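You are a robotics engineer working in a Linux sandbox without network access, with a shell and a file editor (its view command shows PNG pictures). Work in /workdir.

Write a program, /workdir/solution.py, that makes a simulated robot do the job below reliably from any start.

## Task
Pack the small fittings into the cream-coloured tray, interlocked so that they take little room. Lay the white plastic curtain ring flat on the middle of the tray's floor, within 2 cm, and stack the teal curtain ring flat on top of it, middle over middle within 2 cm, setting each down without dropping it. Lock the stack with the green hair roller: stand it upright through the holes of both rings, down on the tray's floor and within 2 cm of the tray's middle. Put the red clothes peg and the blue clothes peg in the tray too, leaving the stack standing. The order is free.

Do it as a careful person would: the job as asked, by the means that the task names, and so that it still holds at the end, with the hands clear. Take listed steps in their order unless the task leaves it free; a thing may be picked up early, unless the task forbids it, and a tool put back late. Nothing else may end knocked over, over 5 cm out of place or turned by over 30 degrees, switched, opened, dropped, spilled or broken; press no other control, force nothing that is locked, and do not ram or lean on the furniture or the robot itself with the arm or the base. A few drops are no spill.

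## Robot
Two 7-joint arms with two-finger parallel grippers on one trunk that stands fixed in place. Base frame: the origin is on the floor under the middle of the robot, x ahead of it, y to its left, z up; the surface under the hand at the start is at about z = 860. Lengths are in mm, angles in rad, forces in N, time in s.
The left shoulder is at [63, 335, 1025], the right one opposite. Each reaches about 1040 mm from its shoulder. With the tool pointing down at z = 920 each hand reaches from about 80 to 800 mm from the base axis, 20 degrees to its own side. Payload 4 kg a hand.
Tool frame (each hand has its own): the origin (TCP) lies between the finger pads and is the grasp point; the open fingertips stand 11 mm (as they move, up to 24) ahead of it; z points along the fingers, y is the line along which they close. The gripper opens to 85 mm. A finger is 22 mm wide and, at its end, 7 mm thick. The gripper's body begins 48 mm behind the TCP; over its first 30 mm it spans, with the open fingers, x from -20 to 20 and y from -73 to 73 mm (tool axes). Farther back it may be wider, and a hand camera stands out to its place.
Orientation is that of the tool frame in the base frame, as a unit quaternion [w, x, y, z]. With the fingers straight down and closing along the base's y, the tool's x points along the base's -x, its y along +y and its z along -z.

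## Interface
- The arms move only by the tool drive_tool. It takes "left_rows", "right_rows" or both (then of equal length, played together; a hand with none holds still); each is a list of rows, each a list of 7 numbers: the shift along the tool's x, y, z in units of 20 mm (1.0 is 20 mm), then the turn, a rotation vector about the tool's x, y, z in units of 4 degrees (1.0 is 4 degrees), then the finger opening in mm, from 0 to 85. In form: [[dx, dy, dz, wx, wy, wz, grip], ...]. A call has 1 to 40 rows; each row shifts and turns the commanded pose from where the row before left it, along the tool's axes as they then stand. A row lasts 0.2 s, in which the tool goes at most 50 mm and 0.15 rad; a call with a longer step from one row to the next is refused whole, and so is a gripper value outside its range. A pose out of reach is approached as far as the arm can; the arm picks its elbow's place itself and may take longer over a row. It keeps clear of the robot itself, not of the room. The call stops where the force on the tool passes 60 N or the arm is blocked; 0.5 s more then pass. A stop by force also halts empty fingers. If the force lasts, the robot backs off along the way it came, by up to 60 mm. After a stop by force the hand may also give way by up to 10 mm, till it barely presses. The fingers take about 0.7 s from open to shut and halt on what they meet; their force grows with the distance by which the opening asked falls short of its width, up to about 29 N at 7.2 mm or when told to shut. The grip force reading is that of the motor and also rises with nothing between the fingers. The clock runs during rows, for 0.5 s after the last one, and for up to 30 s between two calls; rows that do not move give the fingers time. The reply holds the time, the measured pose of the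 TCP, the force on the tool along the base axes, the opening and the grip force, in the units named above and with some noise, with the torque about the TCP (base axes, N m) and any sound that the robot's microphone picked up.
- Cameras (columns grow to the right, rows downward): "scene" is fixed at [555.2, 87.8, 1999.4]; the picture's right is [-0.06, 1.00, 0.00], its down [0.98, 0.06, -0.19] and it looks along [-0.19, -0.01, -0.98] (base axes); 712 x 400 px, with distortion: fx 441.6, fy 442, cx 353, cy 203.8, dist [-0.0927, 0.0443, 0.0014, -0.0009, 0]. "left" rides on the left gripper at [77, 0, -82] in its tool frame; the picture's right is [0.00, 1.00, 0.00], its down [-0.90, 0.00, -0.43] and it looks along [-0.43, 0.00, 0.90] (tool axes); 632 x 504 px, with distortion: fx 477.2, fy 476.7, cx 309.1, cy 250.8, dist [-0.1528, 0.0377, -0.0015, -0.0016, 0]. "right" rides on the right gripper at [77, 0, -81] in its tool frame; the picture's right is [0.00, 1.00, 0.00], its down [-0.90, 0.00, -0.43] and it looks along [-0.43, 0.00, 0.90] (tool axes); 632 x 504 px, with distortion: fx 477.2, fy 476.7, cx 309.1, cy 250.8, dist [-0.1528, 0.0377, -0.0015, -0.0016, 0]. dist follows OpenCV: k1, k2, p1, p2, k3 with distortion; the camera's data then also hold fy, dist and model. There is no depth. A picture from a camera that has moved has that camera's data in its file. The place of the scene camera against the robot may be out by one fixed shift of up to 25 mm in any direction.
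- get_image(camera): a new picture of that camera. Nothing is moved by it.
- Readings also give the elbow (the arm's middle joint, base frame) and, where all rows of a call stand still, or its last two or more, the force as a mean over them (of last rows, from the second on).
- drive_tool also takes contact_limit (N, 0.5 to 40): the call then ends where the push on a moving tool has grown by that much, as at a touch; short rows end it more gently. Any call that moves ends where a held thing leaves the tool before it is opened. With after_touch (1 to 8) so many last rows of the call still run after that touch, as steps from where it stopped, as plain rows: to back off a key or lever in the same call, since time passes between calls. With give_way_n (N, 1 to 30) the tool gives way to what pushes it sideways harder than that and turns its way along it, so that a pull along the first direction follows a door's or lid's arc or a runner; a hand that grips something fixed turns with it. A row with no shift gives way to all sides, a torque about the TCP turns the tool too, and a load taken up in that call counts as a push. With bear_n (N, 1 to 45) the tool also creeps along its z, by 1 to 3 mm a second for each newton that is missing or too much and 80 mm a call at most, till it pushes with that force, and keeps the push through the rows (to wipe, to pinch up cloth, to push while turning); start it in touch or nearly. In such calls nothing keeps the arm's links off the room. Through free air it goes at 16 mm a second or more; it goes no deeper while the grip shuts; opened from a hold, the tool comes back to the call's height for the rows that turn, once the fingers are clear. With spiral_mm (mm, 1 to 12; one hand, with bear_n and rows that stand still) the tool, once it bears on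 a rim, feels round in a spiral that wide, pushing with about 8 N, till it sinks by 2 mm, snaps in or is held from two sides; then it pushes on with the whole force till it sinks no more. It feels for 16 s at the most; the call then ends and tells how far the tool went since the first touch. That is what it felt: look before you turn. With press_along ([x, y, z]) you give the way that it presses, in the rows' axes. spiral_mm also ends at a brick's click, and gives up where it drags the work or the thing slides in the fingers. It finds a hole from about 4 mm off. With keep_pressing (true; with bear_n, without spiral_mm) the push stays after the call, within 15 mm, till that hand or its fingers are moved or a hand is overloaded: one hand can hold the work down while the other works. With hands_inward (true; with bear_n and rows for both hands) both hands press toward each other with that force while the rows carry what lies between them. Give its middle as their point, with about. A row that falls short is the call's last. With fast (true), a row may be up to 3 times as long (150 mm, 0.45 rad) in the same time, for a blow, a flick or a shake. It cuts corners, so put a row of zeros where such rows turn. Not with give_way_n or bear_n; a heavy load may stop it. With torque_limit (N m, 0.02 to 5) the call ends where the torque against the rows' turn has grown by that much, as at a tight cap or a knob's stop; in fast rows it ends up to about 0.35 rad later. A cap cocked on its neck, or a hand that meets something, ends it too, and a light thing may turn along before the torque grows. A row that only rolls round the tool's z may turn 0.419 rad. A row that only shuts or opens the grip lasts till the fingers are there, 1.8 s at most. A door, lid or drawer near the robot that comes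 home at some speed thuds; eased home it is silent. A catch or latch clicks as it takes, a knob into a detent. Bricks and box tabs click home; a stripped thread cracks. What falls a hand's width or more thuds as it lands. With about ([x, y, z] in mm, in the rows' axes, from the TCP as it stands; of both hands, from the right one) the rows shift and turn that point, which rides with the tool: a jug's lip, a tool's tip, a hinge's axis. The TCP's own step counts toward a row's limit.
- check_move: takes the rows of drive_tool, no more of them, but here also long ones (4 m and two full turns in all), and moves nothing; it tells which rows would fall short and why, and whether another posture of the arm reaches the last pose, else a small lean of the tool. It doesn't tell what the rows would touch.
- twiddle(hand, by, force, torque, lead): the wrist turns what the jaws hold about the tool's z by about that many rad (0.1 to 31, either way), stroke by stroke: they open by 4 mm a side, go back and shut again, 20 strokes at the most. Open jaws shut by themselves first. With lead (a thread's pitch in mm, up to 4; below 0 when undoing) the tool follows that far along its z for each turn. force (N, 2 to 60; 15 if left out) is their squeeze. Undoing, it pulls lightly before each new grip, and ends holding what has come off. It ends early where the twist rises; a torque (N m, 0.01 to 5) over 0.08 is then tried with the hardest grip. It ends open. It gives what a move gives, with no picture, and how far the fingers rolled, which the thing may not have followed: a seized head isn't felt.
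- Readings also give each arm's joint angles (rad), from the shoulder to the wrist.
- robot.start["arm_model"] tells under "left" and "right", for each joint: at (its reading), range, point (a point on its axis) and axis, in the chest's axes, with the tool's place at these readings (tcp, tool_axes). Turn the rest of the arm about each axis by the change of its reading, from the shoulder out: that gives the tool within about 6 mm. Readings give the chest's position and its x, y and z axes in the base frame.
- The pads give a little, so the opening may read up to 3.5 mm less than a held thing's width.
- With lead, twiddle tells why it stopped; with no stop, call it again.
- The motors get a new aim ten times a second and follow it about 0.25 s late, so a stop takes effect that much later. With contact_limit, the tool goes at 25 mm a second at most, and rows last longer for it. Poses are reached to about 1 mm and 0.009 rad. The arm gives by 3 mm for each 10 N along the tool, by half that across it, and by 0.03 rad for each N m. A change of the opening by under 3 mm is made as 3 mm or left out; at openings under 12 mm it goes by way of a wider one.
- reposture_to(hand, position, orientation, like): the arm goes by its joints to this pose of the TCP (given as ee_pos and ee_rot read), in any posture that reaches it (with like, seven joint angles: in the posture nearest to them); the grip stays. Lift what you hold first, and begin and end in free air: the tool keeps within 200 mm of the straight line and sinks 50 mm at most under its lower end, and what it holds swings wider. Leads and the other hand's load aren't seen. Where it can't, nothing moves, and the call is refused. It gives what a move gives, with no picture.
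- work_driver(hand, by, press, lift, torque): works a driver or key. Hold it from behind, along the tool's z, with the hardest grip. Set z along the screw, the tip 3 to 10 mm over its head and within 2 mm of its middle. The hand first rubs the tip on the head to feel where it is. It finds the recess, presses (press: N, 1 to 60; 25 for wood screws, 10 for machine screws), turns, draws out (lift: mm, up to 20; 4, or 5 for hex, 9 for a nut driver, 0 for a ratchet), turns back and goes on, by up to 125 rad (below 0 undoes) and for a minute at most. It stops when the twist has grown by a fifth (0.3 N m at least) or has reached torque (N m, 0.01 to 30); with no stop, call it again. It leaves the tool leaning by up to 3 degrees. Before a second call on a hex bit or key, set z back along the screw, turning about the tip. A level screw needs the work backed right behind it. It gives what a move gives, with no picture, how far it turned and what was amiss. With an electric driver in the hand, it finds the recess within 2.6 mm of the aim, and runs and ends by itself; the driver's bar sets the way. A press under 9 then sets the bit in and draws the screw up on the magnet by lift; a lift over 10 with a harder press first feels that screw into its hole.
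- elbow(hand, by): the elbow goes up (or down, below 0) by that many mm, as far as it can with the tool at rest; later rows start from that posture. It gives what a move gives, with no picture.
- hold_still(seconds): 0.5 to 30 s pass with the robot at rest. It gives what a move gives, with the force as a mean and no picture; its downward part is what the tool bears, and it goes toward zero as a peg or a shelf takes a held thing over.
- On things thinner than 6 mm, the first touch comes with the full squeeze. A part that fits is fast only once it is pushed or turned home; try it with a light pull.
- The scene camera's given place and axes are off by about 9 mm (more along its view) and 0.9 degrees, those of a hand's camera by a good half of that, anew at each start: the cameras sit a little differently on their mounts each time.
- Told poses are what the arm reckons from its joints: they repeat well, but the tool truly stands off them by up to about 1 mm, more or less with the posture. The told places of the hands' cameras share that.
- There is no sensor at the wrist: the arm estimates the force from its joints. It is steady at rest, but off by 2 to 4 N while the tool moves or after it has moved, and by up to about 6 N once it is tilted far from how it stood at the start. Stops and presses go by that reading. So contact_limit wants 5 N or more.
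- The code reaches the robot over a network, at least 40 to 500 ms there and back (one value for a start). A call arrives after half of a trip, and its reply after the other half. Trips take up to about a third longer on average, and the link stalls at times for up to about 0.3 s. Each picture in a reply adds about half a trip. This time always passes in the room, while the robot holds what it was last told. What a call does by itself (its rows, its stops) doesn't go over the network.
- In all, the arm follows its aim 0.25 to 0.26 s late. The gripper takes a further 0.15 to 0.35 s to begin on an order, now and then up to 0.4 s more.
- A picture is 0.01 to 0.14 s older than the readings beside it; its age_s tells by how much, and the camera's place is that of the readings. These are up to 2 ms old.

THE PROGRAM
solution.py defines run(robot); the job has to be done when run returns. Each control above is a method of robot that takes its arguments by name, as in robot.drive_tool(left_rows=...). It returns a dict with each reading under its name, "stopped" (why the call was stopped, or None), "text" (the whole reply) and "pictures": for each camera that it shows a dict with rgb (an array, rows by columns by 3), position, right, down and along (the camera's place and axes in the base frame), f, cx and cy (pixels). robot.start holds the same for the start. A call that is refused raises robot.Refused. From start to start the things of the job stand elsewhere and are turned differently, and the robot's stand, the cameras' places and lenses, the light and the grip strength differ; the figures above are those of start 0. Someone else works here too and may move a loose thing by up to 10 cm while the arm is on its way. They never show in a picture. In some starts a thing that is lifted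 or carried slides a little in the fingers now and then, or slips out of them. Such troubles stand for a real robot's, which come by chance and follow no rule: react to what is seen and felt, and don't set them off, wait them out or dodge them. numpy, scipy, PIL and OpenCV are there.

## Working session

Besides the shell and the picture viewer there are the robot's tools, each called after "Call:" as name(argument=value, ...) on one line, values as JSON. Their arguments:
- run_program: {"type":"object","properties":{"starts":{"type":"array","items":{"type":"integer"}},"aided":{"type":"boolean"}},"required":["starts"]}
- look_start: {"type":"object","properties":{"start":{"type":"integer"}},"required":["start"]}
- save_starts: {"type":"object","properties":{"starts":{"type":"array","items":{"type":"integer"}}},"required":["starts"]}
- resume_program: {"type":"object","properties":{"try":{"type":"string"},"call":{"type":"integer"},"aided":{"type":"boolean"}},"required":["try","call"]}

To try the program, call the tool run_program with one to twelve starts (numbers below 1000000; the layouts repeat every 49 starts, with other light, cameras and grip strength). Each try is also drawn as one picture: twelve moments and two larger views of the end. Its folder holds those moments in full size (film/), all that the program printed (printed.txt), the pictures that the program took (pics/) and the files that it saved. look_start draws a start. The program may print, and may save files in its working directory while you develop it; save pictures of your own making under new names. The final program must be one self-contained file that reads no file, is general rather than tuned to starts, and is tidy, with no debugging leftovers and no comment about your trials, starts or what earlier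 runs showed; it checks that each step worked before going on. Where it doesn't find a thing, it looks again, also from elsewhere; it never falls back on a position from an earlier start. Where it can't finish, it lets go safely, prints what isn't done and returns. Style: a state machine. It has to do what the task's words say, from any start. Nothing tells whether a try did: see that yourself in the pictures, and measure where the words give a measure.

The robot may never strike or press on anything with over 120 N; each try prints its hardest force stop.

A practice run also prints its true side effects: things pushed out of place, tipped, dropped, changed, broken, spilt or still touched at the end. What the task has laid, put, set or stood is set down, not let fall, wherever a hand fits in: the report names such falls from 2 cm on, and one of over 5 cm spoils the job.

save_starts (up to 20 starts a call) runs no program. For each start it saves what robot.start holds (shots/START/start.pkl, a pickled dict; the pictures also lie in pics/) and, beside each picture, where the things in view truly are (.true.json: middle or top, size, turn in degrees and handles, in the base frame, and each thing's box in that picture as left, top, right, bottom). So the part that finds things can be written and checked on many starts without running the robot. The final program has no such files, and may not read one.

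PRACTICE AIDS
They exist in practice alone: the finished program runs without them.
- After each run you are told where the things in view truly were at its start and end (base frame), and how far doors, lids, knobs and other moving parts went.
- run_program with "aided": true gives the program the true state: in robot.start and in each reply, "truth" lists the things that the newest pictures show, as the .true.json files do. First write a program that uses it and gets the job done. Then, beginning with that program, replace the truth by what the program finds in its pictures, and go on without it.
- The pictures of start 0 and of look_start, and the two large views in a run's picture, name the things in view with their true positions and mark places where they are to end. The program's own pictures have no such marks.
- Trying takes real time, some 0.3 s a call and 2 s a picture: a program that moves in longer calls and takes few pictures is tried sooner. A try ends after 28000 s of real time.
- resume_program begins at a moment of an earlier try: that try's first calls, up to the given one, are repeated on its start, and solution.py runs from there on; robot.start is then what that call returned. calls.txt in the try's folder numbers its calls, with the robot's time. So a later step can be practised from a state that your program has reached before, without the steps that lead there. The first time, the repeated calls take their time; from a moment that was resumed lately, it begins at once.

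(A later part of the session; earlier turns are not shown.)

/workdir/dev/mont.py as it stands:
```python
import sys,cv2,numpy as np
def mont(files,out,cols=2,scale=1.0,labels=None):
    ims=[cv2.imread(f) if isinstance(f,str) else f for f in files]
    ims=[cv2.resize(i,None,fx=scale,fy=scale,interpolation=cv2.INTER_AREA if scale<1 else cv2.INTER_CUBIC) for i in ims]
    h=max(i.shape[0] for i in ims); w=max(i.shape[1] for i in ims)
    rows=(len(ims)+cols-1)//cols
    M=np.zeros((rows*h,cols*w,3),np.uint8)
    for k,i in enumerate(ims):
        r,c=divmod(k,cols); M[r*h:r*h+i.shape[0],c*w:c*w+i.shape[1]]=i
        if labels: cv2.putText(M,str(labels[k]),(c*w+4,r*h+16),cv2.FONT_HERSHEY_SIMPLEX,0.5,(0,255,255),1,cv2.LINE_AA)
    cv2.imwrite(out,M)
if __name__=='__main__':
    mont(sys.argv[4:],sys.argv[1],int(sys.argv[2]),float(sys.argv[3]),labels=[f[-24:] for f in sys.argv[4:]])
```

View /workdir/runs/003_start0/film.png

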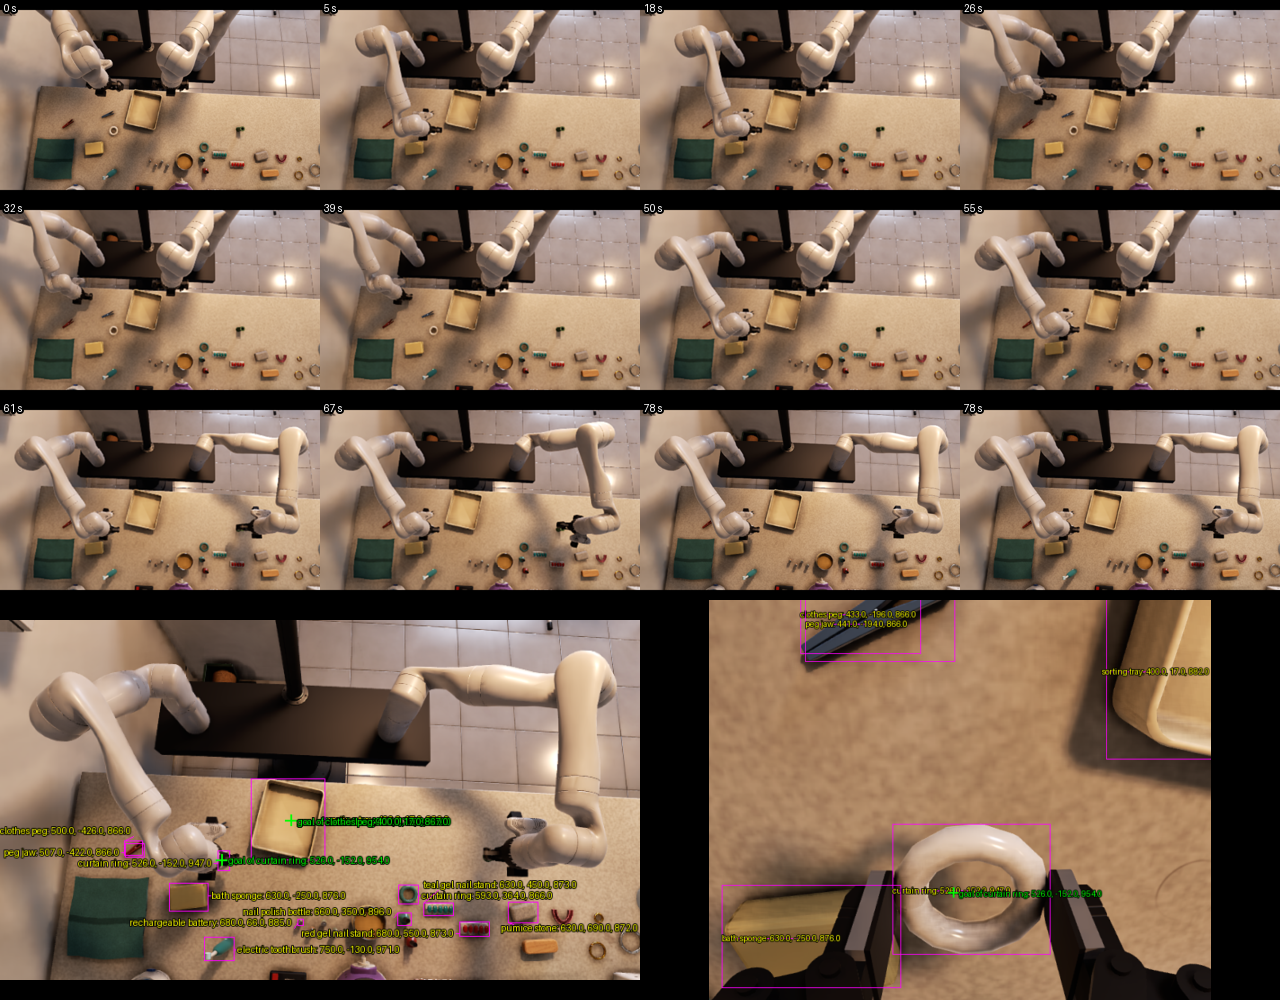

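```bash
cd /workdir; P=runs/003_start0/pics; python3 dev/mont.py view/a.png 3 0.8 $P/006_right.png $P/014_right.png $P/044_right.png $P/046_right.png $P/054_left.png $P/063_left.png $P/065_left.png $P/067_left.png $P/038_right.png; python3 - <<'E'
import pickle
L=pickle.load(open('/workdir/runs/003_start0/log.pkl','rb'))
for tag,c,r in L[-9:-1]:
    print(tag,r['taken'] if not isinstance(r['taken'],dict) else '',[ (t['name'],t['centre'],t.get('size'),t.get('yaw')) for t in r['truth'] if 'centre' in t and ('roller' in t['name'])] if isinstance(r['truth'],list) else r['truth'].keys())
print({k:v for k,v in L[1][2]['pictures']['right'].items() if k!='rgb'})
print(L[1][2]['truth'])
E
```

```text
lift  [('hair roller', [485.0, 563.0, 891.0], [28.0, 24.0, 62.0], -11.0)]
l120  [('hair roller', [485.0, 563.0, 891.0], [28.0, 24.0, 62.0], -11.0)]
l60  [('hair roller', [485.0, 563.0, 891.0], [28.0, 24.0, 62.0], -11.0)]
l60_90  [('hair roller', [485.0, 563.0, 891.0], [28.0, 24.0, 62.0], -11.0)]
l60_170  [('hair roller', [485.0, 563.0, 891.0], [28.0, 24.0, 62.0], -11.0)]
lpre  [('hair roller', [485.0, 563.0, 891.0], [28.0, 24.0, 62.0], -11.0)]
lgrip  [('hair roller', [485.0, 563.0, 891.0], [28.0, 24.0, 62.0], -11.0)]
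llift  [('hair roller', [484.0, 562.0, 971.0], [28.0, 24.0, 62.0], -11.0)]
{'position': array([ 450. , -152.2, 1047.2]), 'right': array([0.0011, 1.    , 0.0023]), 'down': array([ 0.9028, -0.0021,  0.4301]), 'along': array([ 0.4301,  0.0016, -0.9028]), 'f': 477.2, 'cx': 309.1, 'cy': 250.8, 'fy': 476.7, 'dist': array([-0.1528,  0.0377, -0.0015, -0.0016,  0.    ]), 'model': 'radial', 'age_s': 0.038}
[{'name': 'curtain ring', 'centre': [527.0, -152.0, 866.0], 'size': [54.0, 47.0, 12.0], 'yaw': -85.0, 'tilt': 0, 'foot_top_z': [860.0, 872.0]}, {'name': 'sorting tray', 'top': [400.0, 17.0, 864.0], 'size': [158.0, 188.0], 'yaw': 80.0}, {'name': 'curtain ring', 'centre': [593.0, 364.0, 866.0], 'size': [54.0, 47.0, 12.0], 'yaw': 170.0, 'tilt': 0, 'foot_top_z': [860.0, 872.0]}, {'name': 'hair roller', 'centre': [485.0, 563.0, 891.0], 'size': [28.0, 24.0, 62.0], 'yaw': -11.0, 'tilt': 0, 'foot_top_z': [860.0, 922.0]}, {'name': 'clothes peg', 'centre': [500.0, -426.0, 866.0], 'size': [72.0, 8.0, 12.0], 'yaw': -50.0, 'tilt': 0, 'foot_top_z': [860.0, 872.0]}, {'name': 'sorting tray', 'centre': [400.0, 17.0, 882.0], 'size': [170.0, 200.0, 45.0], 'yaw': 80.0, 'tilt': 0, 'foot_top_z': [860.0, 905.0]}, {'name': 'clothes peg', 'centre': [433.0, -196.0, 866.0], 'size': [72.0, 8.0, 12.0], 'yaw': -64.0, 'tilt': 0, 'foot_top_z': [860.0, 872.0]}, {'name': 'peg jaw', 'centre': [441.0, -194.0, 866.0], 'handles': [[431.0, -164.0, 866.0]], 'moves': 'turns', 'axis': [0.0, 0.0, 1.0], 'pivot': [437.0, -194.0, 866.0], 'now': -0.0, 'shut_open': [0.0, 18.0]}, {'name': 'bath sponge', 'centre': [630.0, -250.0, 876.0], 'corners': [[668.0, -292.0, 881.0], [651.0, -198.0, 880.0], [592.0, -208.0, 880.0], [609.0, -302.0, 880.0]], 'top_z': 892.0}, {'name': 'electric toothbrush', 'centre': [750.0, -130.0, 971.0], 'size':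 [31.0, 31.0, 222.0], 'yaw': -90.0, 'tilt': 0, 'foot_top_z': [860.0, 1082.0]}, {'name': 'rechargeable battery', 'centre': [680.0, 66.0, 885.0], 'size': [14.0, 14.0, 50.0], 'yaw': -90.0, 'tilt': 0, 'foot_top_z': [860.0, 910.0]}, {'name': 'peg jaw', 'centre': [507.0, -422.0, 866.0], 'handles': [[490.0, -395.0, 866.0]], 'moves': 'turns', 'axis': [0.0, 0.0, 1.0], 'pivot': [503.0, -423.0, 866.0], 'now': -0.0, 'shut_open': [0.0, 18.0]}, {'name': 'rechargeable battery', 'centre': [700.0, 98.0, 885.0], 'size': [14.0, 14.0, 50.0], 'yaw': -90.0, 'tilt': 0, 'foot_top_z': [860.0, 910.0]}, {'name': 'rechargeable battery', 'centre': [680.0, 130.0, 885.0], 'size': [14.0, 14.0, 50.0], 'yaw': -90.0, 'tilt': 0, 'foot_top_z': [860.0, 910.0]}, {'name': 'battery charger switch', 'centre': [832.0, 6.0, 880.0], 'handles': [[842.0, 6.0, 884.0]], 'moves': 'turns', 'axis': [0.0, 1.0, 0.0], 'pivot': [833.0, 6.0, 878.0], 'now': 0.0, 'shut_open': [0.0, 20.0]}, {'name': 'water flosser switch', 'centre': [830.0, -330.0, 889.0], 'handles': [[826.0, -330.0, 899.0]], 'moves': 'turns', 'axis': [0.0, 1.0, 0.0], 'pivot': [832.0, -330.0, 890.0], 'now': -0.0, 'shut_open': [0.0, 20.0]}]
```

View /workdir/view/a.png

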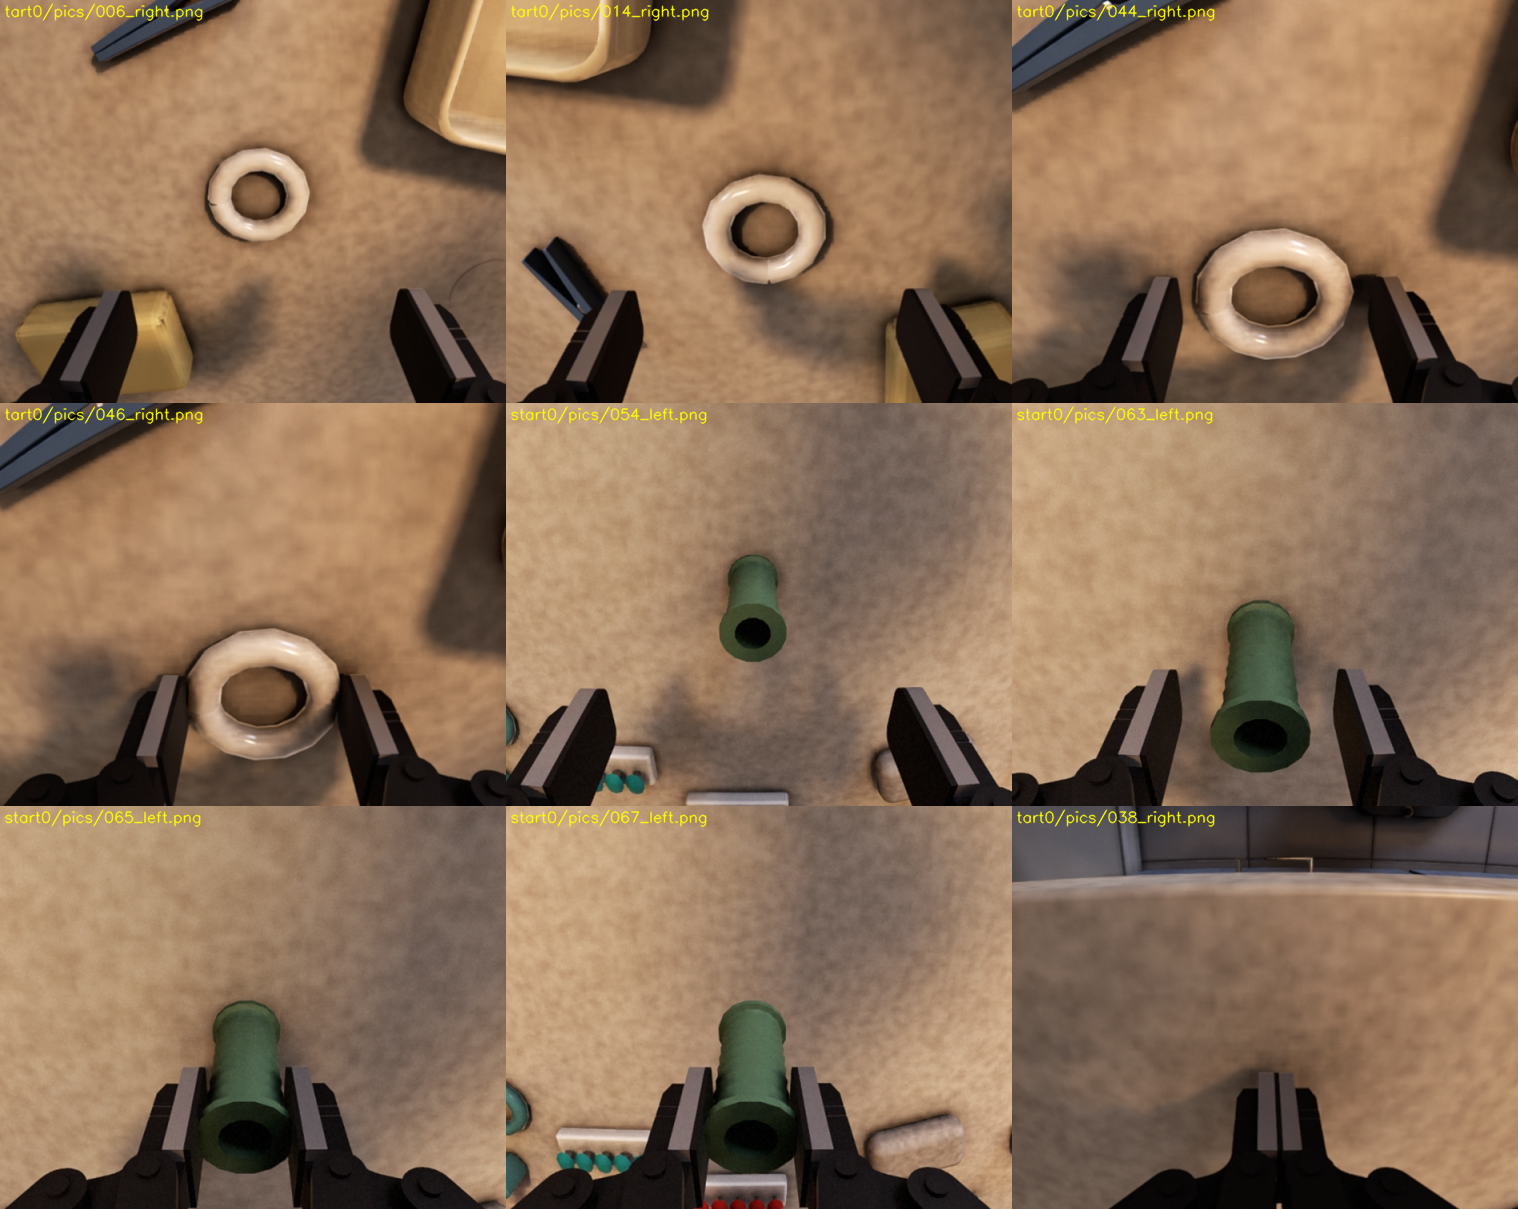

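```bash
cd /workdir; cat > dev/cam.py <<'E'
import numpy as np,cv2,json,pickle
def proj(p,X):
    X=np.asarray(X,float); R=np.array([p['right'],p['down'],p['along']]); c=(X-np.array(p['position']))@R.T
    x=c[...,0]/c[...,2];y=c[...,1]/c[...,2];k1,k2,p1,p2,k3=p['dist'];r=x*x+y*y
    g=1+k1*r+k2*r*r+k3*r**3
    return np.stack([p['f']*(x*g+2*p1*x*y+p2*(r+2*x*x))+p['cx'],p['fy']*(y*g+p1*(r+2*y*y)+2*p2*x*y)+p['cy']],-1)
def rect(p,z=860,x=(100,900),y=(-800,700),s=2.5):
    X,Y=np.meshgrid(np.arange(x[1],x[0],-s),np.arange(y[1],y[0],-s),indexing='ij')
    uv=proj(p,np.stack([X,Y,X*0+z],-1)).astype('f4')
    return cv2.remap(p['rgb'],uv[...,0],uv[...,1],cv2.INTER_LINEAR)
def truth(s):
    T={}
    for c in ['scene','left','right']:
        for t in json.load(open(f'/workdir/shots/{s}/pics/000_{c}.true.json'))['things']:
            if 'centre' in t: T[(t['name'],tuple(t['centre']))]=t
    return list(T.values())
def start(s): return pickle.load(open(f'/workdir/shots/{s}/start.pkl','rb'))
E
python3 - <<'E'
import sys; sys.path.insert(0,'dev')
from cam import *; from mont import mont
ims=[];S=[27,6,5,3,1,23,26,11,25,20,12,15]
for s in S:
    im=rect(start(s)['pictures']['scene'],s=3)[...,::-1].copy()
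    for y in (-600,-700): cv2.line(im,(int((700-y)/3),0),(int((700-y)/3),300),(0,255,0),1)
    for t in truth(s):
        if t['name'] in('curtain ring','hair roller','clothes peg'): cv2.circle(im,(int((700-t['centre'][1])/3),int((900-t['centre'][0])/3)),14,(255,0,255),1)
    ims.append(im)
mont(ims,'view/a.png',3,1,S)
E
```

```text
(no output)
```

View /workdir/view/a.png

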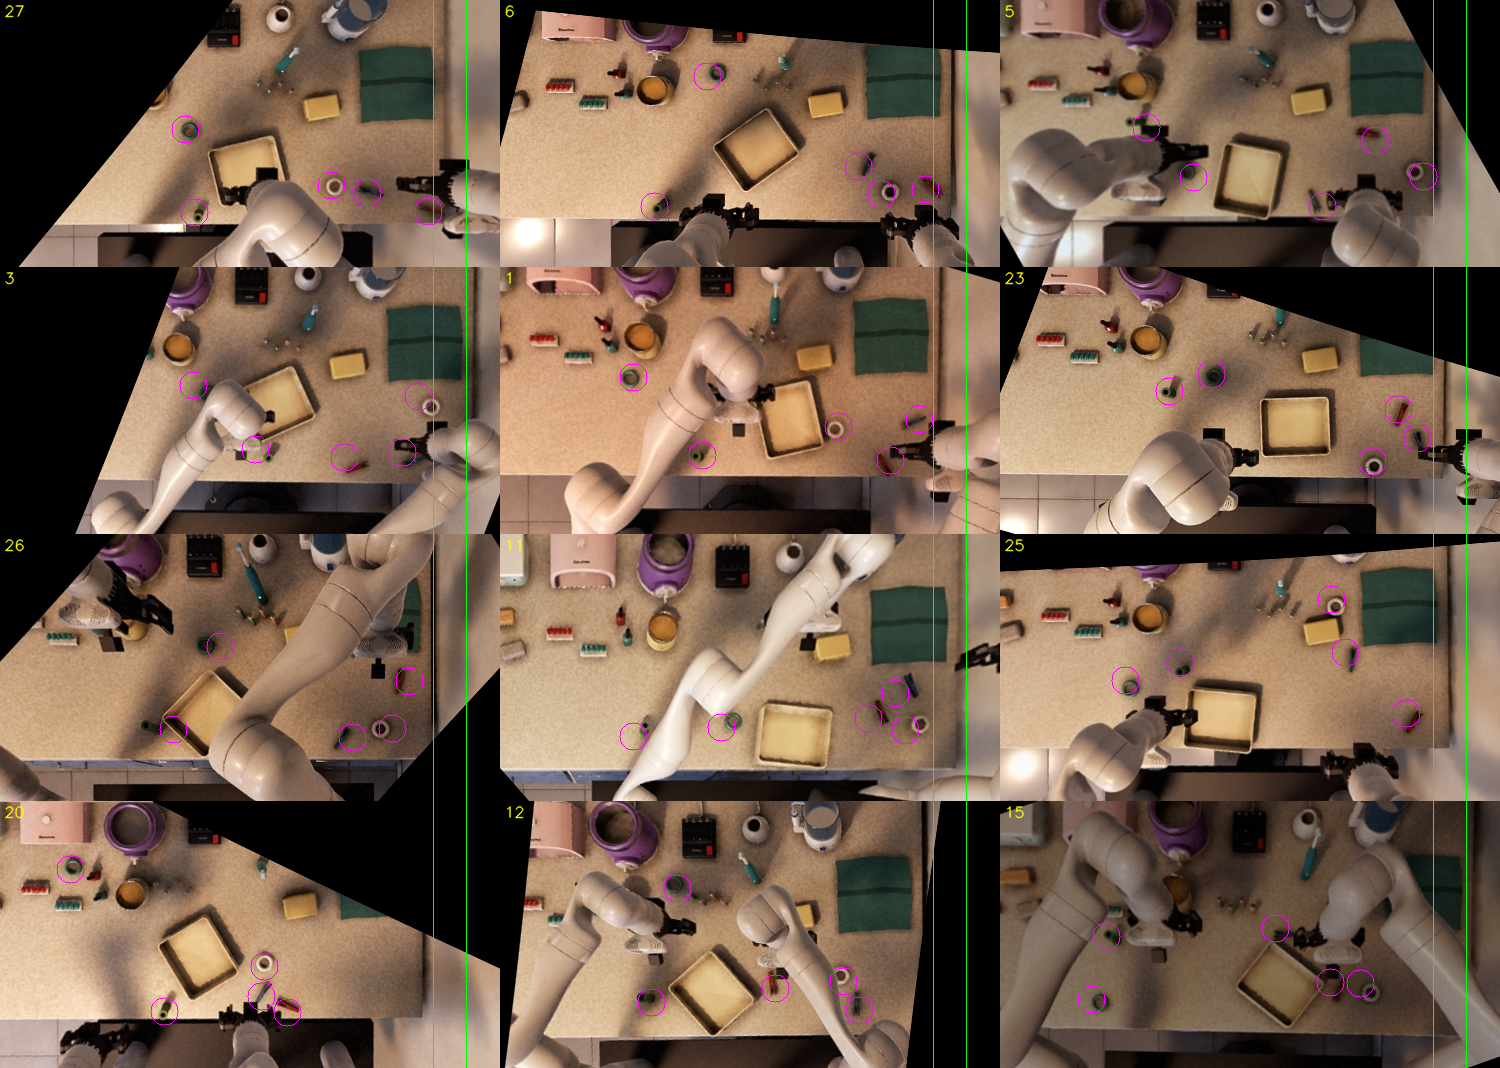

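```bash
cd /workdir; python3 dev/mont.py view/a.png 3 0.8 shots/{27,6,1,23,26,3}/pics/000_right.png
```

```text
(no output)
```

View /workdir/view/a.png

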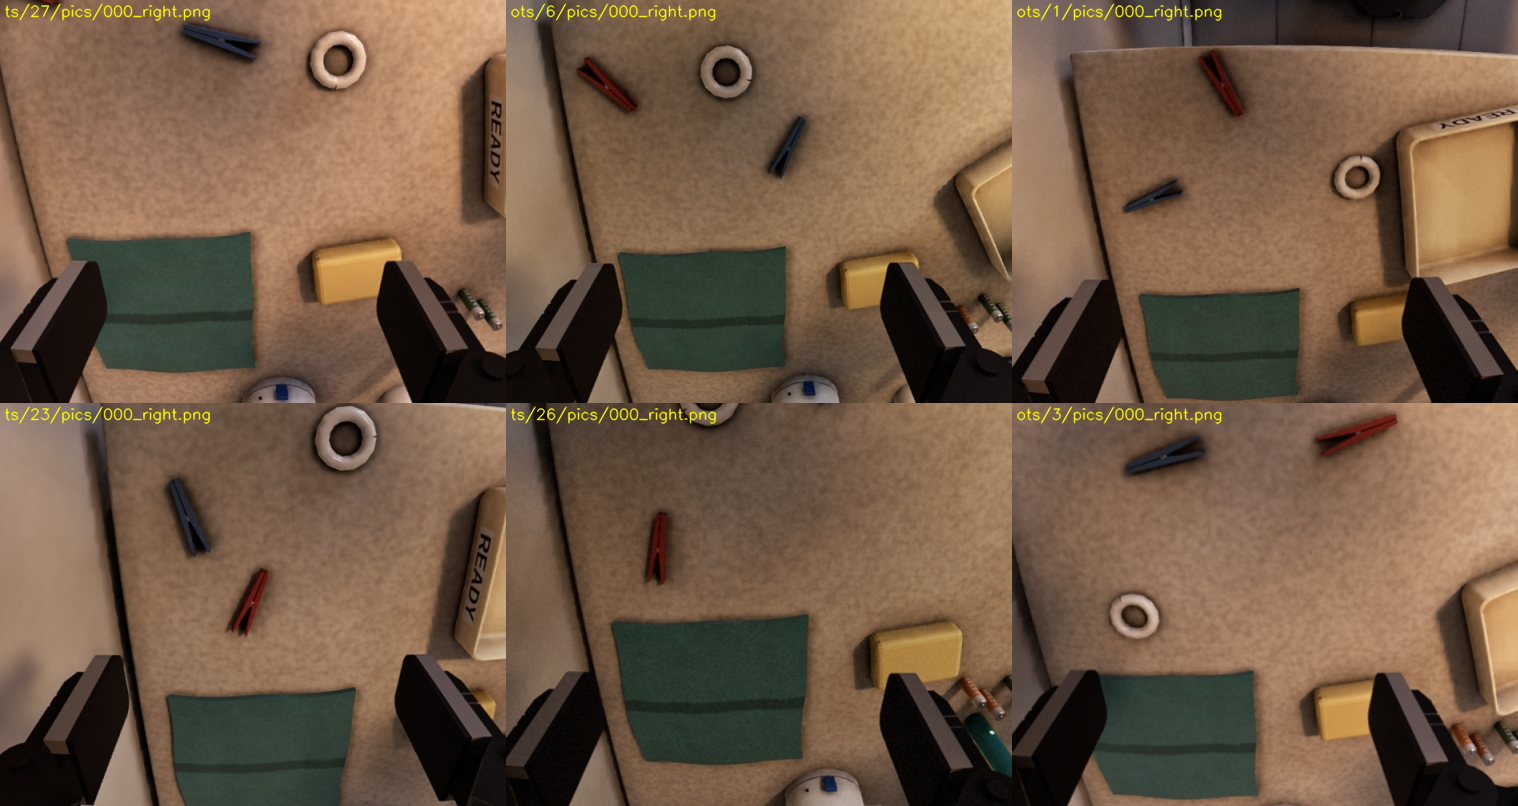

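```bash
cd /workdir; cat > dev/base.py <<'E'
import pickle
import numpy as np
from scipy.spatial.transform import Rotation as Rot

def quat(q): return Rot.from_quat([q[1],q[2],q[3],q[0]]).as_matrix()
def down(yaw,pitch=0.0):
    return Rot.from_euler('z',yaw,degrees=True).as_matrix()@np.diag([-1.,1,-1])@Rot.from_euler('y',pitch,degrees=True).as_matrix()
class Bot:
    def __init__(s,robot):
        s.r=robot; s.last=robot.start; s.grip={'left':85,'right':85}; s.log=[]
        s.cmd={h:s.pose(h) for h in s.grip}
    def pose(s,h): return np.array(s.last[h+'_ee_pos']),quat(s.last[h+'_ee_rot'])
    def rows(s,h,p,R,g,step=40,turn=0.13):
        p0,R0=s.cmd[h]; w=Rot.from_matrix(R0.T@R).as_rotvec()
        n=int(max(1,np.ceil(np.linalg.norm(p-p0)/step),np.ceil(np.linalg.norm(w)/turn)))
        out=[];Rc=R0
        for i in range(n):
            out.append(list(Rc.T@(p-p0)/n/20)+list(np.degrees(w)/n/4)+[g]); Rc=Rc@Rot.from_rotvec(w/n).as_matrix()
        return [[float(v) for v in r] for r in out]
    def move(s,h,p,R,g=None,step=40,hold=0,quiet=False,**kw):
        if g is not None: s.grip[h]=g
        p=np.array(p,float)
        rows=s.rows(h,p,R,s.grip[h],step)+[[0,0,0,0,0,0,s.grip[h]]]*hold
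        s.last=s.r.drive_tool(**{h+'_rows':rows},**kw)
        q,Q=s.pose(h); L=s.last
        s.cmd[h]=(p,R) if not L['stopped'] else (q,R)
        if not quiet: print(h[0],'t',L['t'],'aim',p.round(1),'err',(q-p).round(1),np.degrees(Rot.from_matrix(Q@R.T).as_rotvec()).round(2),'F',L[h+'_contact_force'],'w',L[h+'_width'],L[h+'_finger_force'],(L['stopped'] or '')[:60])
        return L
    def snap(s,c,tag):
        L=s.r.get_image(camera=c); s.log.append((tag,c,L,s.last)); return L
    def near(s,c,tag,name,p):
        L=s.snap(c,tag)
        t=min([t for t in L['truth'] if t['name']==name and 'centre' in t],key=lambda t:np.linalg.norm(np.array(t['centre'][:2])-p[:2]))
        print('   ',tag,t['centre'],t['yaw'],t['tilt']); return np.array(t['centre']),t['yaw']
    def save(s): pickle.dump(s.log,open('log.pkl','wb'))
E
cat dev/base.py > solution.py; cat >> solution.py <<'E'
def run(robot):
    b=Bot(robot)
    c=np.array([527.,-152,866])
    b.move('right',c+[0,0,100],down(-25),66)
    b.move('right',c+[0,0,18],down(-25))
    for y in (-25,-35,-45,-55,-65,-75,-85,-95,-105):
        b.move('right',c+[0,0,18],down(y),66,hold=2,quiet=True)
        b.move('right',c+[0,0,18],down(y),0,hold=6); b.near('right',f'grip{y}','curtain ring',c)
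        b.move('right',c+[0,0,18],down(y),66,hold=3,quiet=True)
    b.move('right',c+[0,0,200],down(-105))
    c=np.array([485.,563,922])
    b.move('left',c+[0,0,60],down(49),50)
    b.move('left',c+[0,0,5],down(49))
    b.move('left',c+[0,0,5],down(49),0,hold=6); b.near('left','roller','hair roller',c)
    b.move('left',c+[0,0,60],down(49))
    r=np.array([593.,364,927])
    b.move('left',r+[0,0,55],down(50)); 
    b.move('left',r+[0,0,16],down(50),hold=2); b.near('left','over','hair roller',c); b.near('left','over','curtain ring',r)
    b.move('left',r+[0,0,1.5],down(50),step=3,contact_limit=6); b.near('left','in','curtain ring',r)
    for y in (50,65,80,95,110):
        b.move('left',r+[0,0,1.5],down(y),step=2);b.near('left',f'turn{y}','curtain ring',r)
        for d in ([6,0],[-6,0],[0,0],[0,6],[0,-6],[0,0]):
            b.move('left',r+[*d,1.5],down(y),step=2,quiet=True)
            if d!=[0,0]: b.near('left',f'push{y}{d}','curtain ring',r)
    b.save()
E
```

```text
(no output)
```

Call:
run_program(starts=[0], aided=true)

```text
start 0: the program ran to its end; ended at 130 s after 110 calls; force stops 0; side effects: hair roller is still touched; picture: runs/004_start0/film.png
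truly, at the start (base frame, mm): curtain ring middle [527.0, -152.0, 866.0], turned -85.0 degrees; sorting tray top [400.0, 17.0, 864.0], turned 80.0 degrees; curtain ring middle [593.0, 364.0, 866.0], turned 170.0 degrees; hair roller middle [485.0, 563.0, 891.0], turned -11.0 degrees; clothes peg middle [500.0, -426.0, 866.0], turned -50.0 degrees; sorting tray middle [400.0, 17.0, 882.0], turned 80.0 degrees; clothes peg middle [433.0, -196.0, 866.0], turned -64.0 degrees; peg jaw middle [441.0, -194.0, 866.0], turned to -0.0 degrees (shut 0.0, open 18.0); bath sponge middle [630.0, -250.0, 876.0]; peg jaw middle [507.0, -422.0, 866.0], turned to -0.0 degrees (shut 0.0, open 18.0); wax tin middle [670.0, 250.0, 895.0], turned -90.0 degrees
truly, at the end (base frame, mm): curtain ring middle [522.0, -193.0, 866.0], turned -117.0 degrees; sorting tray top [400.0, 17.0, 864.0], turned 80.0 degrees; curtain ring middle [593.0, 363.0, 866.0], turned -130.0 degrees; hair roller middle [593.0, 364.0, 892.0], turned 50.0 degrees; clothes peg middle [500.0, -426.0, 866.0], turned -50.0 degrees; sorting tray middle [400.0, 17.0, 882.0], turned 80.0 degrees; clothes peg middle [433.0, -196.0, 866.0], turned -64.0 degrees; nail polish bottle middle [660.0, 350.0, 896.0], turned -70.0 degrees; teal gel nail stand middle [630.0, 450.0, 873.0], turned -90.0 degrees; nail polish bottle middle [720.0, 370.0, 896.0], turned -90.0 degrees; wax tin middle [670.0, 250.0, 895.0], turned -90.0 degrees; red gel nail stand middle [680.0, 550.0, 873.0], turned -90.0 degrees; wax warmer dial middle [773.0, 240.0, 903.0], turned to 0.0 degrees (shut 0.0, open 240.0); peg jaw middle [441.0, -194.0, 866.0], turned to -0.0 degrees (shut 0.0, open 18.0); rechargeable battery middle [700.0,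 162.0, 885.0], turned -90.0 degrees; bath sponge middle [630.0, -250.0, 876.0]
truly, parts that move: peg jaw turns from 0 (shut) to 18 (open) degrees: -0 at the start, -0 to -0 on the way, -0 at the end; peg jaw turns from 0 (shut) to 18 (open) degrees: -0 at the start, -0 to -0 on the way, -0 at the end; battery charger switch turns from 0 (shut) to 20 (open) degrees: 0 at the start, 0 to 0 on the way, 0 at the end; water flosser switch turns from 0 (shut) to 20 (open) degrees: -0 at the start, -0 to -0 on the way, -0 at the end; peg jaw turns from 0 (shut) to 18 (open) degrees: -0 at the start, -0 to -0 on the way, -0 at the end; wax warmer dial turns from 0 (shut) to 240 (open) degrees: 0 at the start, 0 to 0 on the way, 0 at the end
2] w 50.4 0.1 
l t 65.7 aim [485. 563. 927.] err [-0.1 -0.1  0. ] [0.1  0.05 0.03] F [-2.0, -1.1, 1.6] w 50.4 0.1 
l t 68.3 aim [485. 563. 927.] err [-0.7 -0.2  0.8] [0.1  0.05 0.03] F [-1.0, -1.8, 1.6] w 24.4 28.6 
    roller [485.0, 563.0, 891.0] -11.0 0
l t 69.6 aim [485. 563. 982.] err [-0.8  0.4  1. ] [0.1  0.05 0.03] F [0.6, -0.6, 0.0] w 24.4 29.1 
l t 71.6 aim [593. 364. 982.] err [-0.1  0.3  0.7] [ 0.05 -0.1  -0.1 ] F [-0.9, -0.3, 0.8] w 24.4 28.5 
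l t 72.8 aim [593. 364. 943.] err [-0.2  0.6  0.9] [ 0.05 -0.1   0.05] F [0.3, -0.4, 0.5] w 24.4 28.9 
    over [593.0, 364.0, 907.0] -10.0 0
    over [593.0, 364.0, 866.0] 170.0 0
l t 74.8 aim [593.  364.  928.5] err [-0.1  0.8  0.5] [ 0.05 -0.1   0.05] F [-0.9, -1.4, 2.2] w 24.4 28.6 
    in [593.0, 364.0, 866.0] 170.0 0
l t 75.8 aim [593.  364.  928.5] err [0.  0.8 0.7] [ 0.05 -0.1   0.05] F [-0.9, -1.5, 2.2] w 24.4 28.7 
    turn50 [593.0, 364.0, 866.0] 170.0 0
    push50[6, 0] [598.0, 365.0, 866.0] 170.0 0
    push50[-6, 0] [588.0, 364.0, 866.0] 170.0 0
    push50[0, 6] [593.0, 370.0, 866.0] 170.0 0
    push50[0, -6] [593.0, 359.0, 866.0] 170.0 0
l t 87.0 aim [593.  364.  928.5] err [-0.5  0.3  0.6] [ 0.06 -0.1  -0.16] F [-2.3, -0.2, 1.5] w 24.0 28.5 
    turn65 [593.0, 365.0, 866.0] 178.0 0
    push65[6, 0] [599.0, 364.0, 866.0] -179.0 0
    push65[-6, 0] [588.0, 365.0, 866.0] -175.0 0
    push65[0, 6] [593.0, 369.0, 866.0] -175.0 0
    push65[0, -6] [593.0, 359.0, 866.0] -175.0 0
l t 97.8 aim [593.  364.  928.5] err [-0.4  0.3  1. ] [ 0.07 -0.09  0.18] F [-1.2, -1.1, 0.8] w 24.0 28.4 
    turn80 [593.0, 364.0, 866.0] -167.0 0
    push80[6, 0] [598.0, 365.0, 866.0] -164.0 0
    push80[-6, 0] [588.0, 364.0, 866.0] -160.0 0
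    push80[0, 6] [593.0, 370.0, 866.0] -160.0 0
    push80[0, -6] [593.0, 359.0, 866.0] -160.0 0
l t 108.9 aim [593.  364.  928.5] err [-0.9  0.9  1. ] [ 0.08 -0.08  0.27] F [-0.3, -1.6, 0.3] w 24.0 29.0 
    turn95 [593.0, 365.0, 866.0] -153.0 0
    push95[6, 0] [599.0, 364.0, 866.0] -150.0 0
    push95[-6, 0] [588.0, 365.0, 866.0] -145.0 0
    push95[0, 6] [594.0, 370.0, 866.0] -145.0 0
    push95[0, -6] [593.0, 360.0, 866.0] -145.0 0
l t 119.9 aim [593.  364.  928.5] err [-0.4  0.3  0.8] [ 0.03 -0.16  0.11] F [-0.9, -0.9, -0.1] w 24.0 29.1 
    turn110 [593.0, 364.0, 866.0] -137.0 0
    push110[6, 0] [599.0, 365.0, 866.0] -134.0 0
    push110[-6, 0] [587.0, 364.0, 866.0] -130.0 0
    push110[0, 6] [593.0, 370.0, 866.0] -130.0 0
    push110[0, -6] [593.0, 359.0, 866.0] -130.0 0
```

```bash
cd /workdir; head -24 runs/004_start0/printed.txt | cut -c1-200
```

```text
r t 2.8 aim [ 527. -152.  966.] err [-0.8  0.4  0.1] [ 0.22 -0.05  0.04] F [0.1, -2.1, 0.2] w 66.4 0.1 
r t 4.2 aim [ 527. -152.  884.] err [-0.3  0.5  0.2] [ 0.22 -0.05  0.04] F [0.3, -0.5, 0.6] w 66.4 0.1 
r t 8.8 aim [ 527. -152.  884.] err [-0.2  0.8  0. ] [ 0.22 -0.05  0.04] F [1.3, -0.8, 1.0] w 46.8 28.3 
    grip-25 [527.0, -152.0, 866.0] -85.0 0
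r t 14.9 aim [ 527. -152.  884.] err [0.1 0.9 0.2] [ 0.29 -0.21  0.09] F [0.4, 0.0, -0.6] w 47.2 28.6 
    grip-35 [528.0, -152.0, 866.0] -96.0 0
r t 21.0 aim [ 527. -152.  884.] err [0.  0.6 0.1] [ 0.17 -0.19 -0.03] F [0.4, -1.6, 2.8] w 46.8 28.8 
    grip-45 [529.0, -153.0, 866.0] -105.0 0
r t 27.0 aim [ 527. -152.  884.] err [0.1 0.4 0.2] [ 0.15 -0.21  0.23] F [0.7, -0.8, 2.2] w 46.8 28.5 
    grip-55 [531.0, -157.0, 866.0] -115.0 0
r t 32.9 aim [ 527. -152.  884.] err [0.  0.6 0.2] [ 0.19 -0.12 -0.09] F [-0.2, -0.8, 4.6] w 47.2 28.5 
    grip-65 [531.0, -160.0, 866.0] -123.0 0
r t 38.8 aim [ 527. -152.  884.] err [0.2 0.3 0.2] [ 0.09 -0.07 -0.05] F [0.3, -1.1, 2.7] w 48.4 28.5 
    grip-75 [531.0, -162.0, 866.0] -128.0 0
r t 44.7 aim [ 527. -152.  884.] err [0.4 0.2 0.2] [ 0.25 -0.23  0.19] F [-1.0, -1.4, -0.1] w 49.2 28.7 
    grip-85 [530.0, -164.0, 866.0] -134.0 0
r t 50.9 aim [ 527. -152.  884.] err [-0.2  0.1  0.2] [ 0.24 -0.09 -0.11] F [-0.6, -0.5, -0.3] w 49.6 29.2 
    grip-95 [527.0, -166.0, 866.0] -139.0 0
r t 57.4 aim [ 527. -152.  884.] err [0.  0.1 0.1] [ 0.14 -0.18  0.05] F [1.2, -0.5, 1.8] w 0.0 21.3 
    grip-105 [522.0, -193.0, 866.0] -117.0 0
r t 61.5 aim [ 527. -152. 1066.] err [-0.5 -0.1  0.1] [ 0.05 -0.25  0.05] F [-0.3, -1.4, 0.5] w 66.8 0.0 
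l t 64.7 aim [485. 563. 982.] err [-0.6  1.   1.1] [-0.2   0.16  0.03] F [-0.3, -1.1, 0.2] w 50.4 0.1 
l t 65.7 aim [485. 563. 927.] err [-0.1 -0.1  0. ] [0.1  0.05 0.03] F [-2.0, -1.1, 1.6] w 50.4 0.1 
l t 68.3 aim [485. 563. 927.] err [-0.7 -0.2  0.8] [0.1  0.05 0.03] F [-1.0, -1.8, 1.6] w 24.4 28.6 
```

```bash
cd /workdir; cat dev/base.py > solution.py; cat >> solution.py <<'E'
def run(robot):
    b=Bot(robot)
    c=np.array([485.,563,922])
    b.move('left',c+[0,0,60],down(49),50,quiet=True)
    b.move('left',c+[0,0,5],down(49),quiet=True)
    b.move('left',c+[0,0,5],down(49),0,hold=3)
    b.move('left',c+[0,0,60],down(49),quiet=True)
    r=np.array([593.,364,927]); y=170
    b.move('left',r+[0,0,55],down(50),quiet=True)
    for d,dy in (((0,1.5),0),((0,-2.5),0),((2.5,0),0),((0,4),0),((0,0),14),((0,0),-25)):
        R=down(y-120+dy); o=down(y-120)[:,:2]@np.array(d,float)
        b.move('left',r+o+[0,0,16],R,hold=2,quiet=True)
        print('try',d,dy)
        b.move('left',r+o+[0,0,1.5],R,step=1.5,contact_limit=6); b.near('left','in','hair roller',r); q,y=b.near('left','in','curtain ring',r); r[:2]=q[:2]
        y=y%360
        b.move('left',b.cmd['left'][0]+[0,0,18],R,step=5,quiet=True)
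    b.move('left',r+[-100,0,100],down(50),quiet=True)
    b.move('left',r+[-100,150,100],down(50),quiet=True)
    c=np.array([527.,-152,866])
    b.move('right',c+[0,0,100],down(-25),60,quiet=True)
    b.move('right',c+[0,0,18],down(-25),quiet=True)
    b.move('right',c+[0,0,18],down(-25),0,hold=3)
    b.move('right',c+[0,0,120],down(-25),quiet=True)
    c=np.array([r[0],r[1],878])
    b.move('right',c+[0,0,120],down(y-180),quiet=True)
    for d in (0,2,4,6):
        R=down(y-180)
        b.move('right',c+[d,0,24],R,hold=2,quiet=True)
        b.move('right',c+[d,0,10],R,step=1.5,contact_limit=5)
        b.move('right',b.cmd['right'][0],R,56,hold=5,quiet=True)
        L=b.snap('right','stack'); print(d,[(t['centre'],t['yaw'],t['tilt']) for t in L['truth'] if t['name']=='curtain ring'])
        b.move('right',b.cmd['right'][0],R,0,hold=3)
    b.save()
E
```

```text
(no output)
```

Call:
run_program(starts=[0], aided=true)

```text
start 0: the program ran to its end; ended at 88 s after 62 calls; force stops 0; side effects: hair roller is still touched; curtain ring is still touched; picture: runs/005_start0/film.png
truly, at the start (base frame, mm): curtain ring middle [527.0, -152.0, 866.0], turned -85.0 degrees; sorting tray top [400.0, 17.0, 864.0], turned 80.0 degrees; curtain ring middle [593.0, 364.0, 866.0], turned 170.0 degrees; hair roller middle [485.0, 563.0, 891.0], turned -11.0 degrees; clothes peg middle [500.0, -426.0, 866.0], turned -50.0 degrees; sorting tray middle [400.0, 17.0, 882.0], turned 80.0 degrees; clothes peg middle [433.0, -196.0, 866.0], turned -64.0 degrees; peg jaw middle [441.0, -194.0, 866.0], turned to -0.0 degrees (shut 0.0, open 18.0); bath sponge middle [630.0, -250.0, 876.0]; peg jaw middle [507.0, -422.0, 866.0], turned to -0.0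 degrees (shut 0.0, open 18.0); wax tin middle [670.0, 250.0, 895.0], turned -90.0 degrees
truly, at the end (base frame, mm): curtain ring middle [570.0, 129.0, 866.0], turned -77.0 degrees; curtain ring middle [593.0, 364.0, 866.0], turned 170.0 degrees; hair roller middle [493.0, 513.0, 991.0], turned -10.0 degrees; clothes peg middle [500.0, -426.0, 866.0], turned -50.0 degrees; sorting tray middle [400.0, 17.0, 882.0], turned 80.0 degrees; clothes peg middle [433.0, -196.0, 866.0], turned -64.0 degrees; rechargeable battery middle [680.0, 130.0, 885.0], turned -90.0 degrees; rechargeable battery middle [680.0, 66.0, 885.0], turned -90.0 degrees; rechargeable battery middle [700.0, 98.0, 885.0], turned -90.0 degrees; rechargeable battery middle [700.0, 162.0, 885.0], turned -90.0 degrees; wax tin middle [670.0, 250.0, 895.0], turned -90.0 degrees; teal gel nail stand middle [630.0, 450.0, 873.0], turned -90.0 degrees; wax warmer dial middle [773.0, 240.0, 903.0], turned to 0.0 degrees (shut 0.0, open 240.0); nail polish bottle middle [660.0, 350.0, 896.0], turned -70.0 degrees; red gel nail stand middle [680.0, 550.0, 873.0], turned -90.0 degrees; pumice stone middle [630.0, 690.0, 872.0], turned -75.0 degrees
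truly, parts that move: peg jaw turns from 0 (shut) to 18 (open) degrees: -0 at the start, -0 to -0 on the way, -0 at the end; peg jaw turns from 0 (shut) to 18 (open) degrees: -0 at the start, -0 to -0 on the way, -0 at the end; peg jaw turns from 0 (shut) to 18 (open) degrees: -0 at the start, -0 to -0 on the way, -0 at the end; wax warmer dial turns from 0 (shut) to 240 (open) degrees: 0 at the start, 0 to 0 on the way, 0 at the end
94.9 362.4 928.5] err [-0.  -0.4 11. ] [-0.05  0.1  -0.1 ] F [0.0, -1.4, 1.1] w 24.4 28.7 stopped in row 7 (left hand): the force on the tool changed 
    in [595.0, 361.0, 903.0] -10.0 0
    in [593.0, 364.0, 866.0] 170.0 0
try (2.5, 0) 0
l t 24.0 aim [591.4 362.1 928.5] err [-0.2 -0.3 11.1] [-0.05  0.1  -0.1 ] F [-0.6, -1.4, 2.6] w 24.4 28.6 stopped in row 6 (left hand): the force on the tool changed 
    in [591.0, 361.0, 903.0] -10.0 0
    in [593.0, 364.0, 866.0] 170.0 0
try (0, 4) 0
l t 28.9 aim [589.9 366.6 928.5] err [ 0.1  0.  11.1] [-0.05  0.1  -0.1 ] F [-1.2, -0.5, 2.2] w 24.4 28.6 stopped in row 6 (left hand): the force on the tool changed 
    in [590.0, 366.0, 903.0] -10.0 0
    in [593.0, 364.0, 866.0] 170.0 0
try (0, 0) 14
l t 34.2 aim [593.  364.  928.5] err [ 0.  0. 11.] [-0.06  0.1   0.11] F [-0.8, -0.5, 1.8] w 24.0 28.8 stopped in row 7 (left hand): the force on the tool changed 
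    in [593.0, 363.0, 903.0] 4.0 0
    in [593.0, 364.0, 866.0] 170.0 0
try (0, 0) -25
l t 40.3 aim [593.  364.  928.5] err [-0.1  0.  11. ] [0.11 0.02 0.18] F [-1.1, -0.3, 1.9] w 24.0 29.2 stopped in row 7 (left hand): the force on the tool changed 
    in [593.0, 363.0, 903.0] -35.0 0
    in [593.0, 364.0, 866.0] 170.0 0
r t 50.1 aim [ 527. -152.  884.] err [-0.6 -0.3 -0.7] [-0.02 -0.11 -0.07] F [0.5, -1.5, 0.1] w 46.8 28.3 
r t 58.8 aim [593. 364. 888.] err [ -30.3 -233.7   -4.5] [ 0.   0.  -6.8] F [0.7, -0.8, 2.2] w 46.8 28.5 
0 [([563.0, 130.0, 866.0], -77.0, 0), ([593.0, 364.0, 866.0], 170.0, 0)]
r t 63.1 aim [593. 364. 888.] err [ -30.  -233.7   -5.6] [ 0.   0.  -6.8] F [0.3, -1.1, 0.5] w 46.8 28.8 
r t 66.9 aim [595. 364. 888.] err [ -29.6 -233.5   -5.4] [ 0.   0.  -6.8] F [0.6, -0.5, 1.0] w 46.8 29.2 
2 [([566.0, 130.0, 866.0], -77.0, 0), ([593.0, 364.0, 866.0], 170.0, 0)]
r t 71.2 aim [595. 364. 888.] err [ -30.5 -234.    -5.5] [-0.01 -0.11 -6.8 ] F [-0.2, 0.2, -0.4] w 46.8 28.8 
r t 75.1 aim [597. 364. 888.] err [ -30.2 -234.    -5.4] [-0.01 -0.11 -6.8 ] F [1.0, -0.5, 0.3] w 46.8 28.8 
4 [([568.0, 129.0, 866.0], -77.0, 0), ([593.0, 364.0, 866.0], 170.0, 0)]
r t 79.5 aim [597. 364. 888.] err [ -30.2 -234.1   -5.3] [-0.01 -0.11 -6.8 ] F [1.1, -0.4, 0.3] w 46.8 28.8 
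r t 83.4 aim [599. 364. 888.] err [ -29.9 -234.1   -5.4] [-0.01 -0.11 -6.8 ] F [0.0, -1.2, 0.2] w 46.8 28.8 
6 [([570.0, 129.0, 866.0], -77.0, 0), ([593.0, 364.0, 866.0], 170.0, 0)]
r t 87.9 aim [599. 364. 888.] err [ -29.8 -234.1   -5.1] [-0.01 -0.11 -6.8 ] F [0.3, -0.8, 2.5] w 46.8 28.9
```

```bash
cd /workdir; head -6 runs/005_start0/printed.txt | cut -c1-200; python3 - <<'E'
import sys,pickle; sys.path.insert(0,'dev')
from cam import *; from mont import mont
L=pickle.load(open('runs/005_start0/log.pkl','rb'))
print(L[-1][3]['text'][-900:])
L=pickle.load(open('runs/003_start0/log.pkl','rb'))
ims=[];lab=[]
for tag,c,r in L:
    if tag in('r100','r60_90','r100_170'):
        ims.append(rect(r['pictures'][c],866,(527-35,527+35),(-152-35,-152+35),0.14)[...,::-1].copy());lab.append(tag)
    if tag in('l60','l60_90','lpre'):
        ims.append(rect(r['pictures'][c],922,(485-22,485+22),(563-22,563+22),0.088)[...,::-1].copy());lab.append(tag)
mont(ims,'view/a.png',3,1,lab)
E
```

```text
l t 7.8 aim [485. 563. 927.] err [0.1 0.6 0.3] [-0.05  0.1   0.03] F [-0.2, -0.9, 1.6] w 24.4 29.0 
try (0, 1.5) 0
l t 13.9 aim [591.9 365.  928.5] err [-0.1  1.2 10.9] [-0.05  0.1  -0.1 ] F [-0.8, -1.0, 2.5] w 24.4 28.9 stopped in row 7 (left hand): the force on the tool changed 
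    in [592.0, 365.0, 903.0] -10.0 0
    in [593.0, 364.0, 866.0] 170.0 0
try (0, -2.5) 0
t: 85.6
left_ee_pos: [492.8, 513.8, 1027.2]
left_ee_rot: [-0.001, -0.424, 0.906, 0.002]
left_contact_force: [-1.1, -1.4, -0.1]
left_mean force: [-1.02, -1.4, -0.22]
left_wrist_torque: [0.09, -0.16, 0.04]
left_width: 24.0
left_finger_force: 29.3
left_joint angles: [-0.264, 0.403, 0.211, 1.414, -0.082, 1.333, 2.744]
left_elbow: [218.9, 379.0, 1410.9]
right_ee_pos: [569.1, 129.8, 882.7]
right_ee_rot: [0.001, 0.146, 0.989, 0.0]
right_contact_force: [0.1, -1.3, 0.2]
right_mean force: [0.03, -1.18, 0.18]
right_wrist_torque: [0.14, 0.1, 0.23]
right_width: 56.8
right_finger_force: 0.0
right_joint angles: [0.763, 1.087, 0.119, 0.572, -0.105, 1.485, 2.15]
right_elbow: [333.0, -75.8, 1219.9]
right joints allow a turn about the tool's z of: [5.411, -1.047]
chest position: [0.0, 0.0, 1024.9]
chest axes: [[1.0, 0.0, 0.0], [0.0, 1.0, 0.0], [0.0, 0.0, 1.0]]
```

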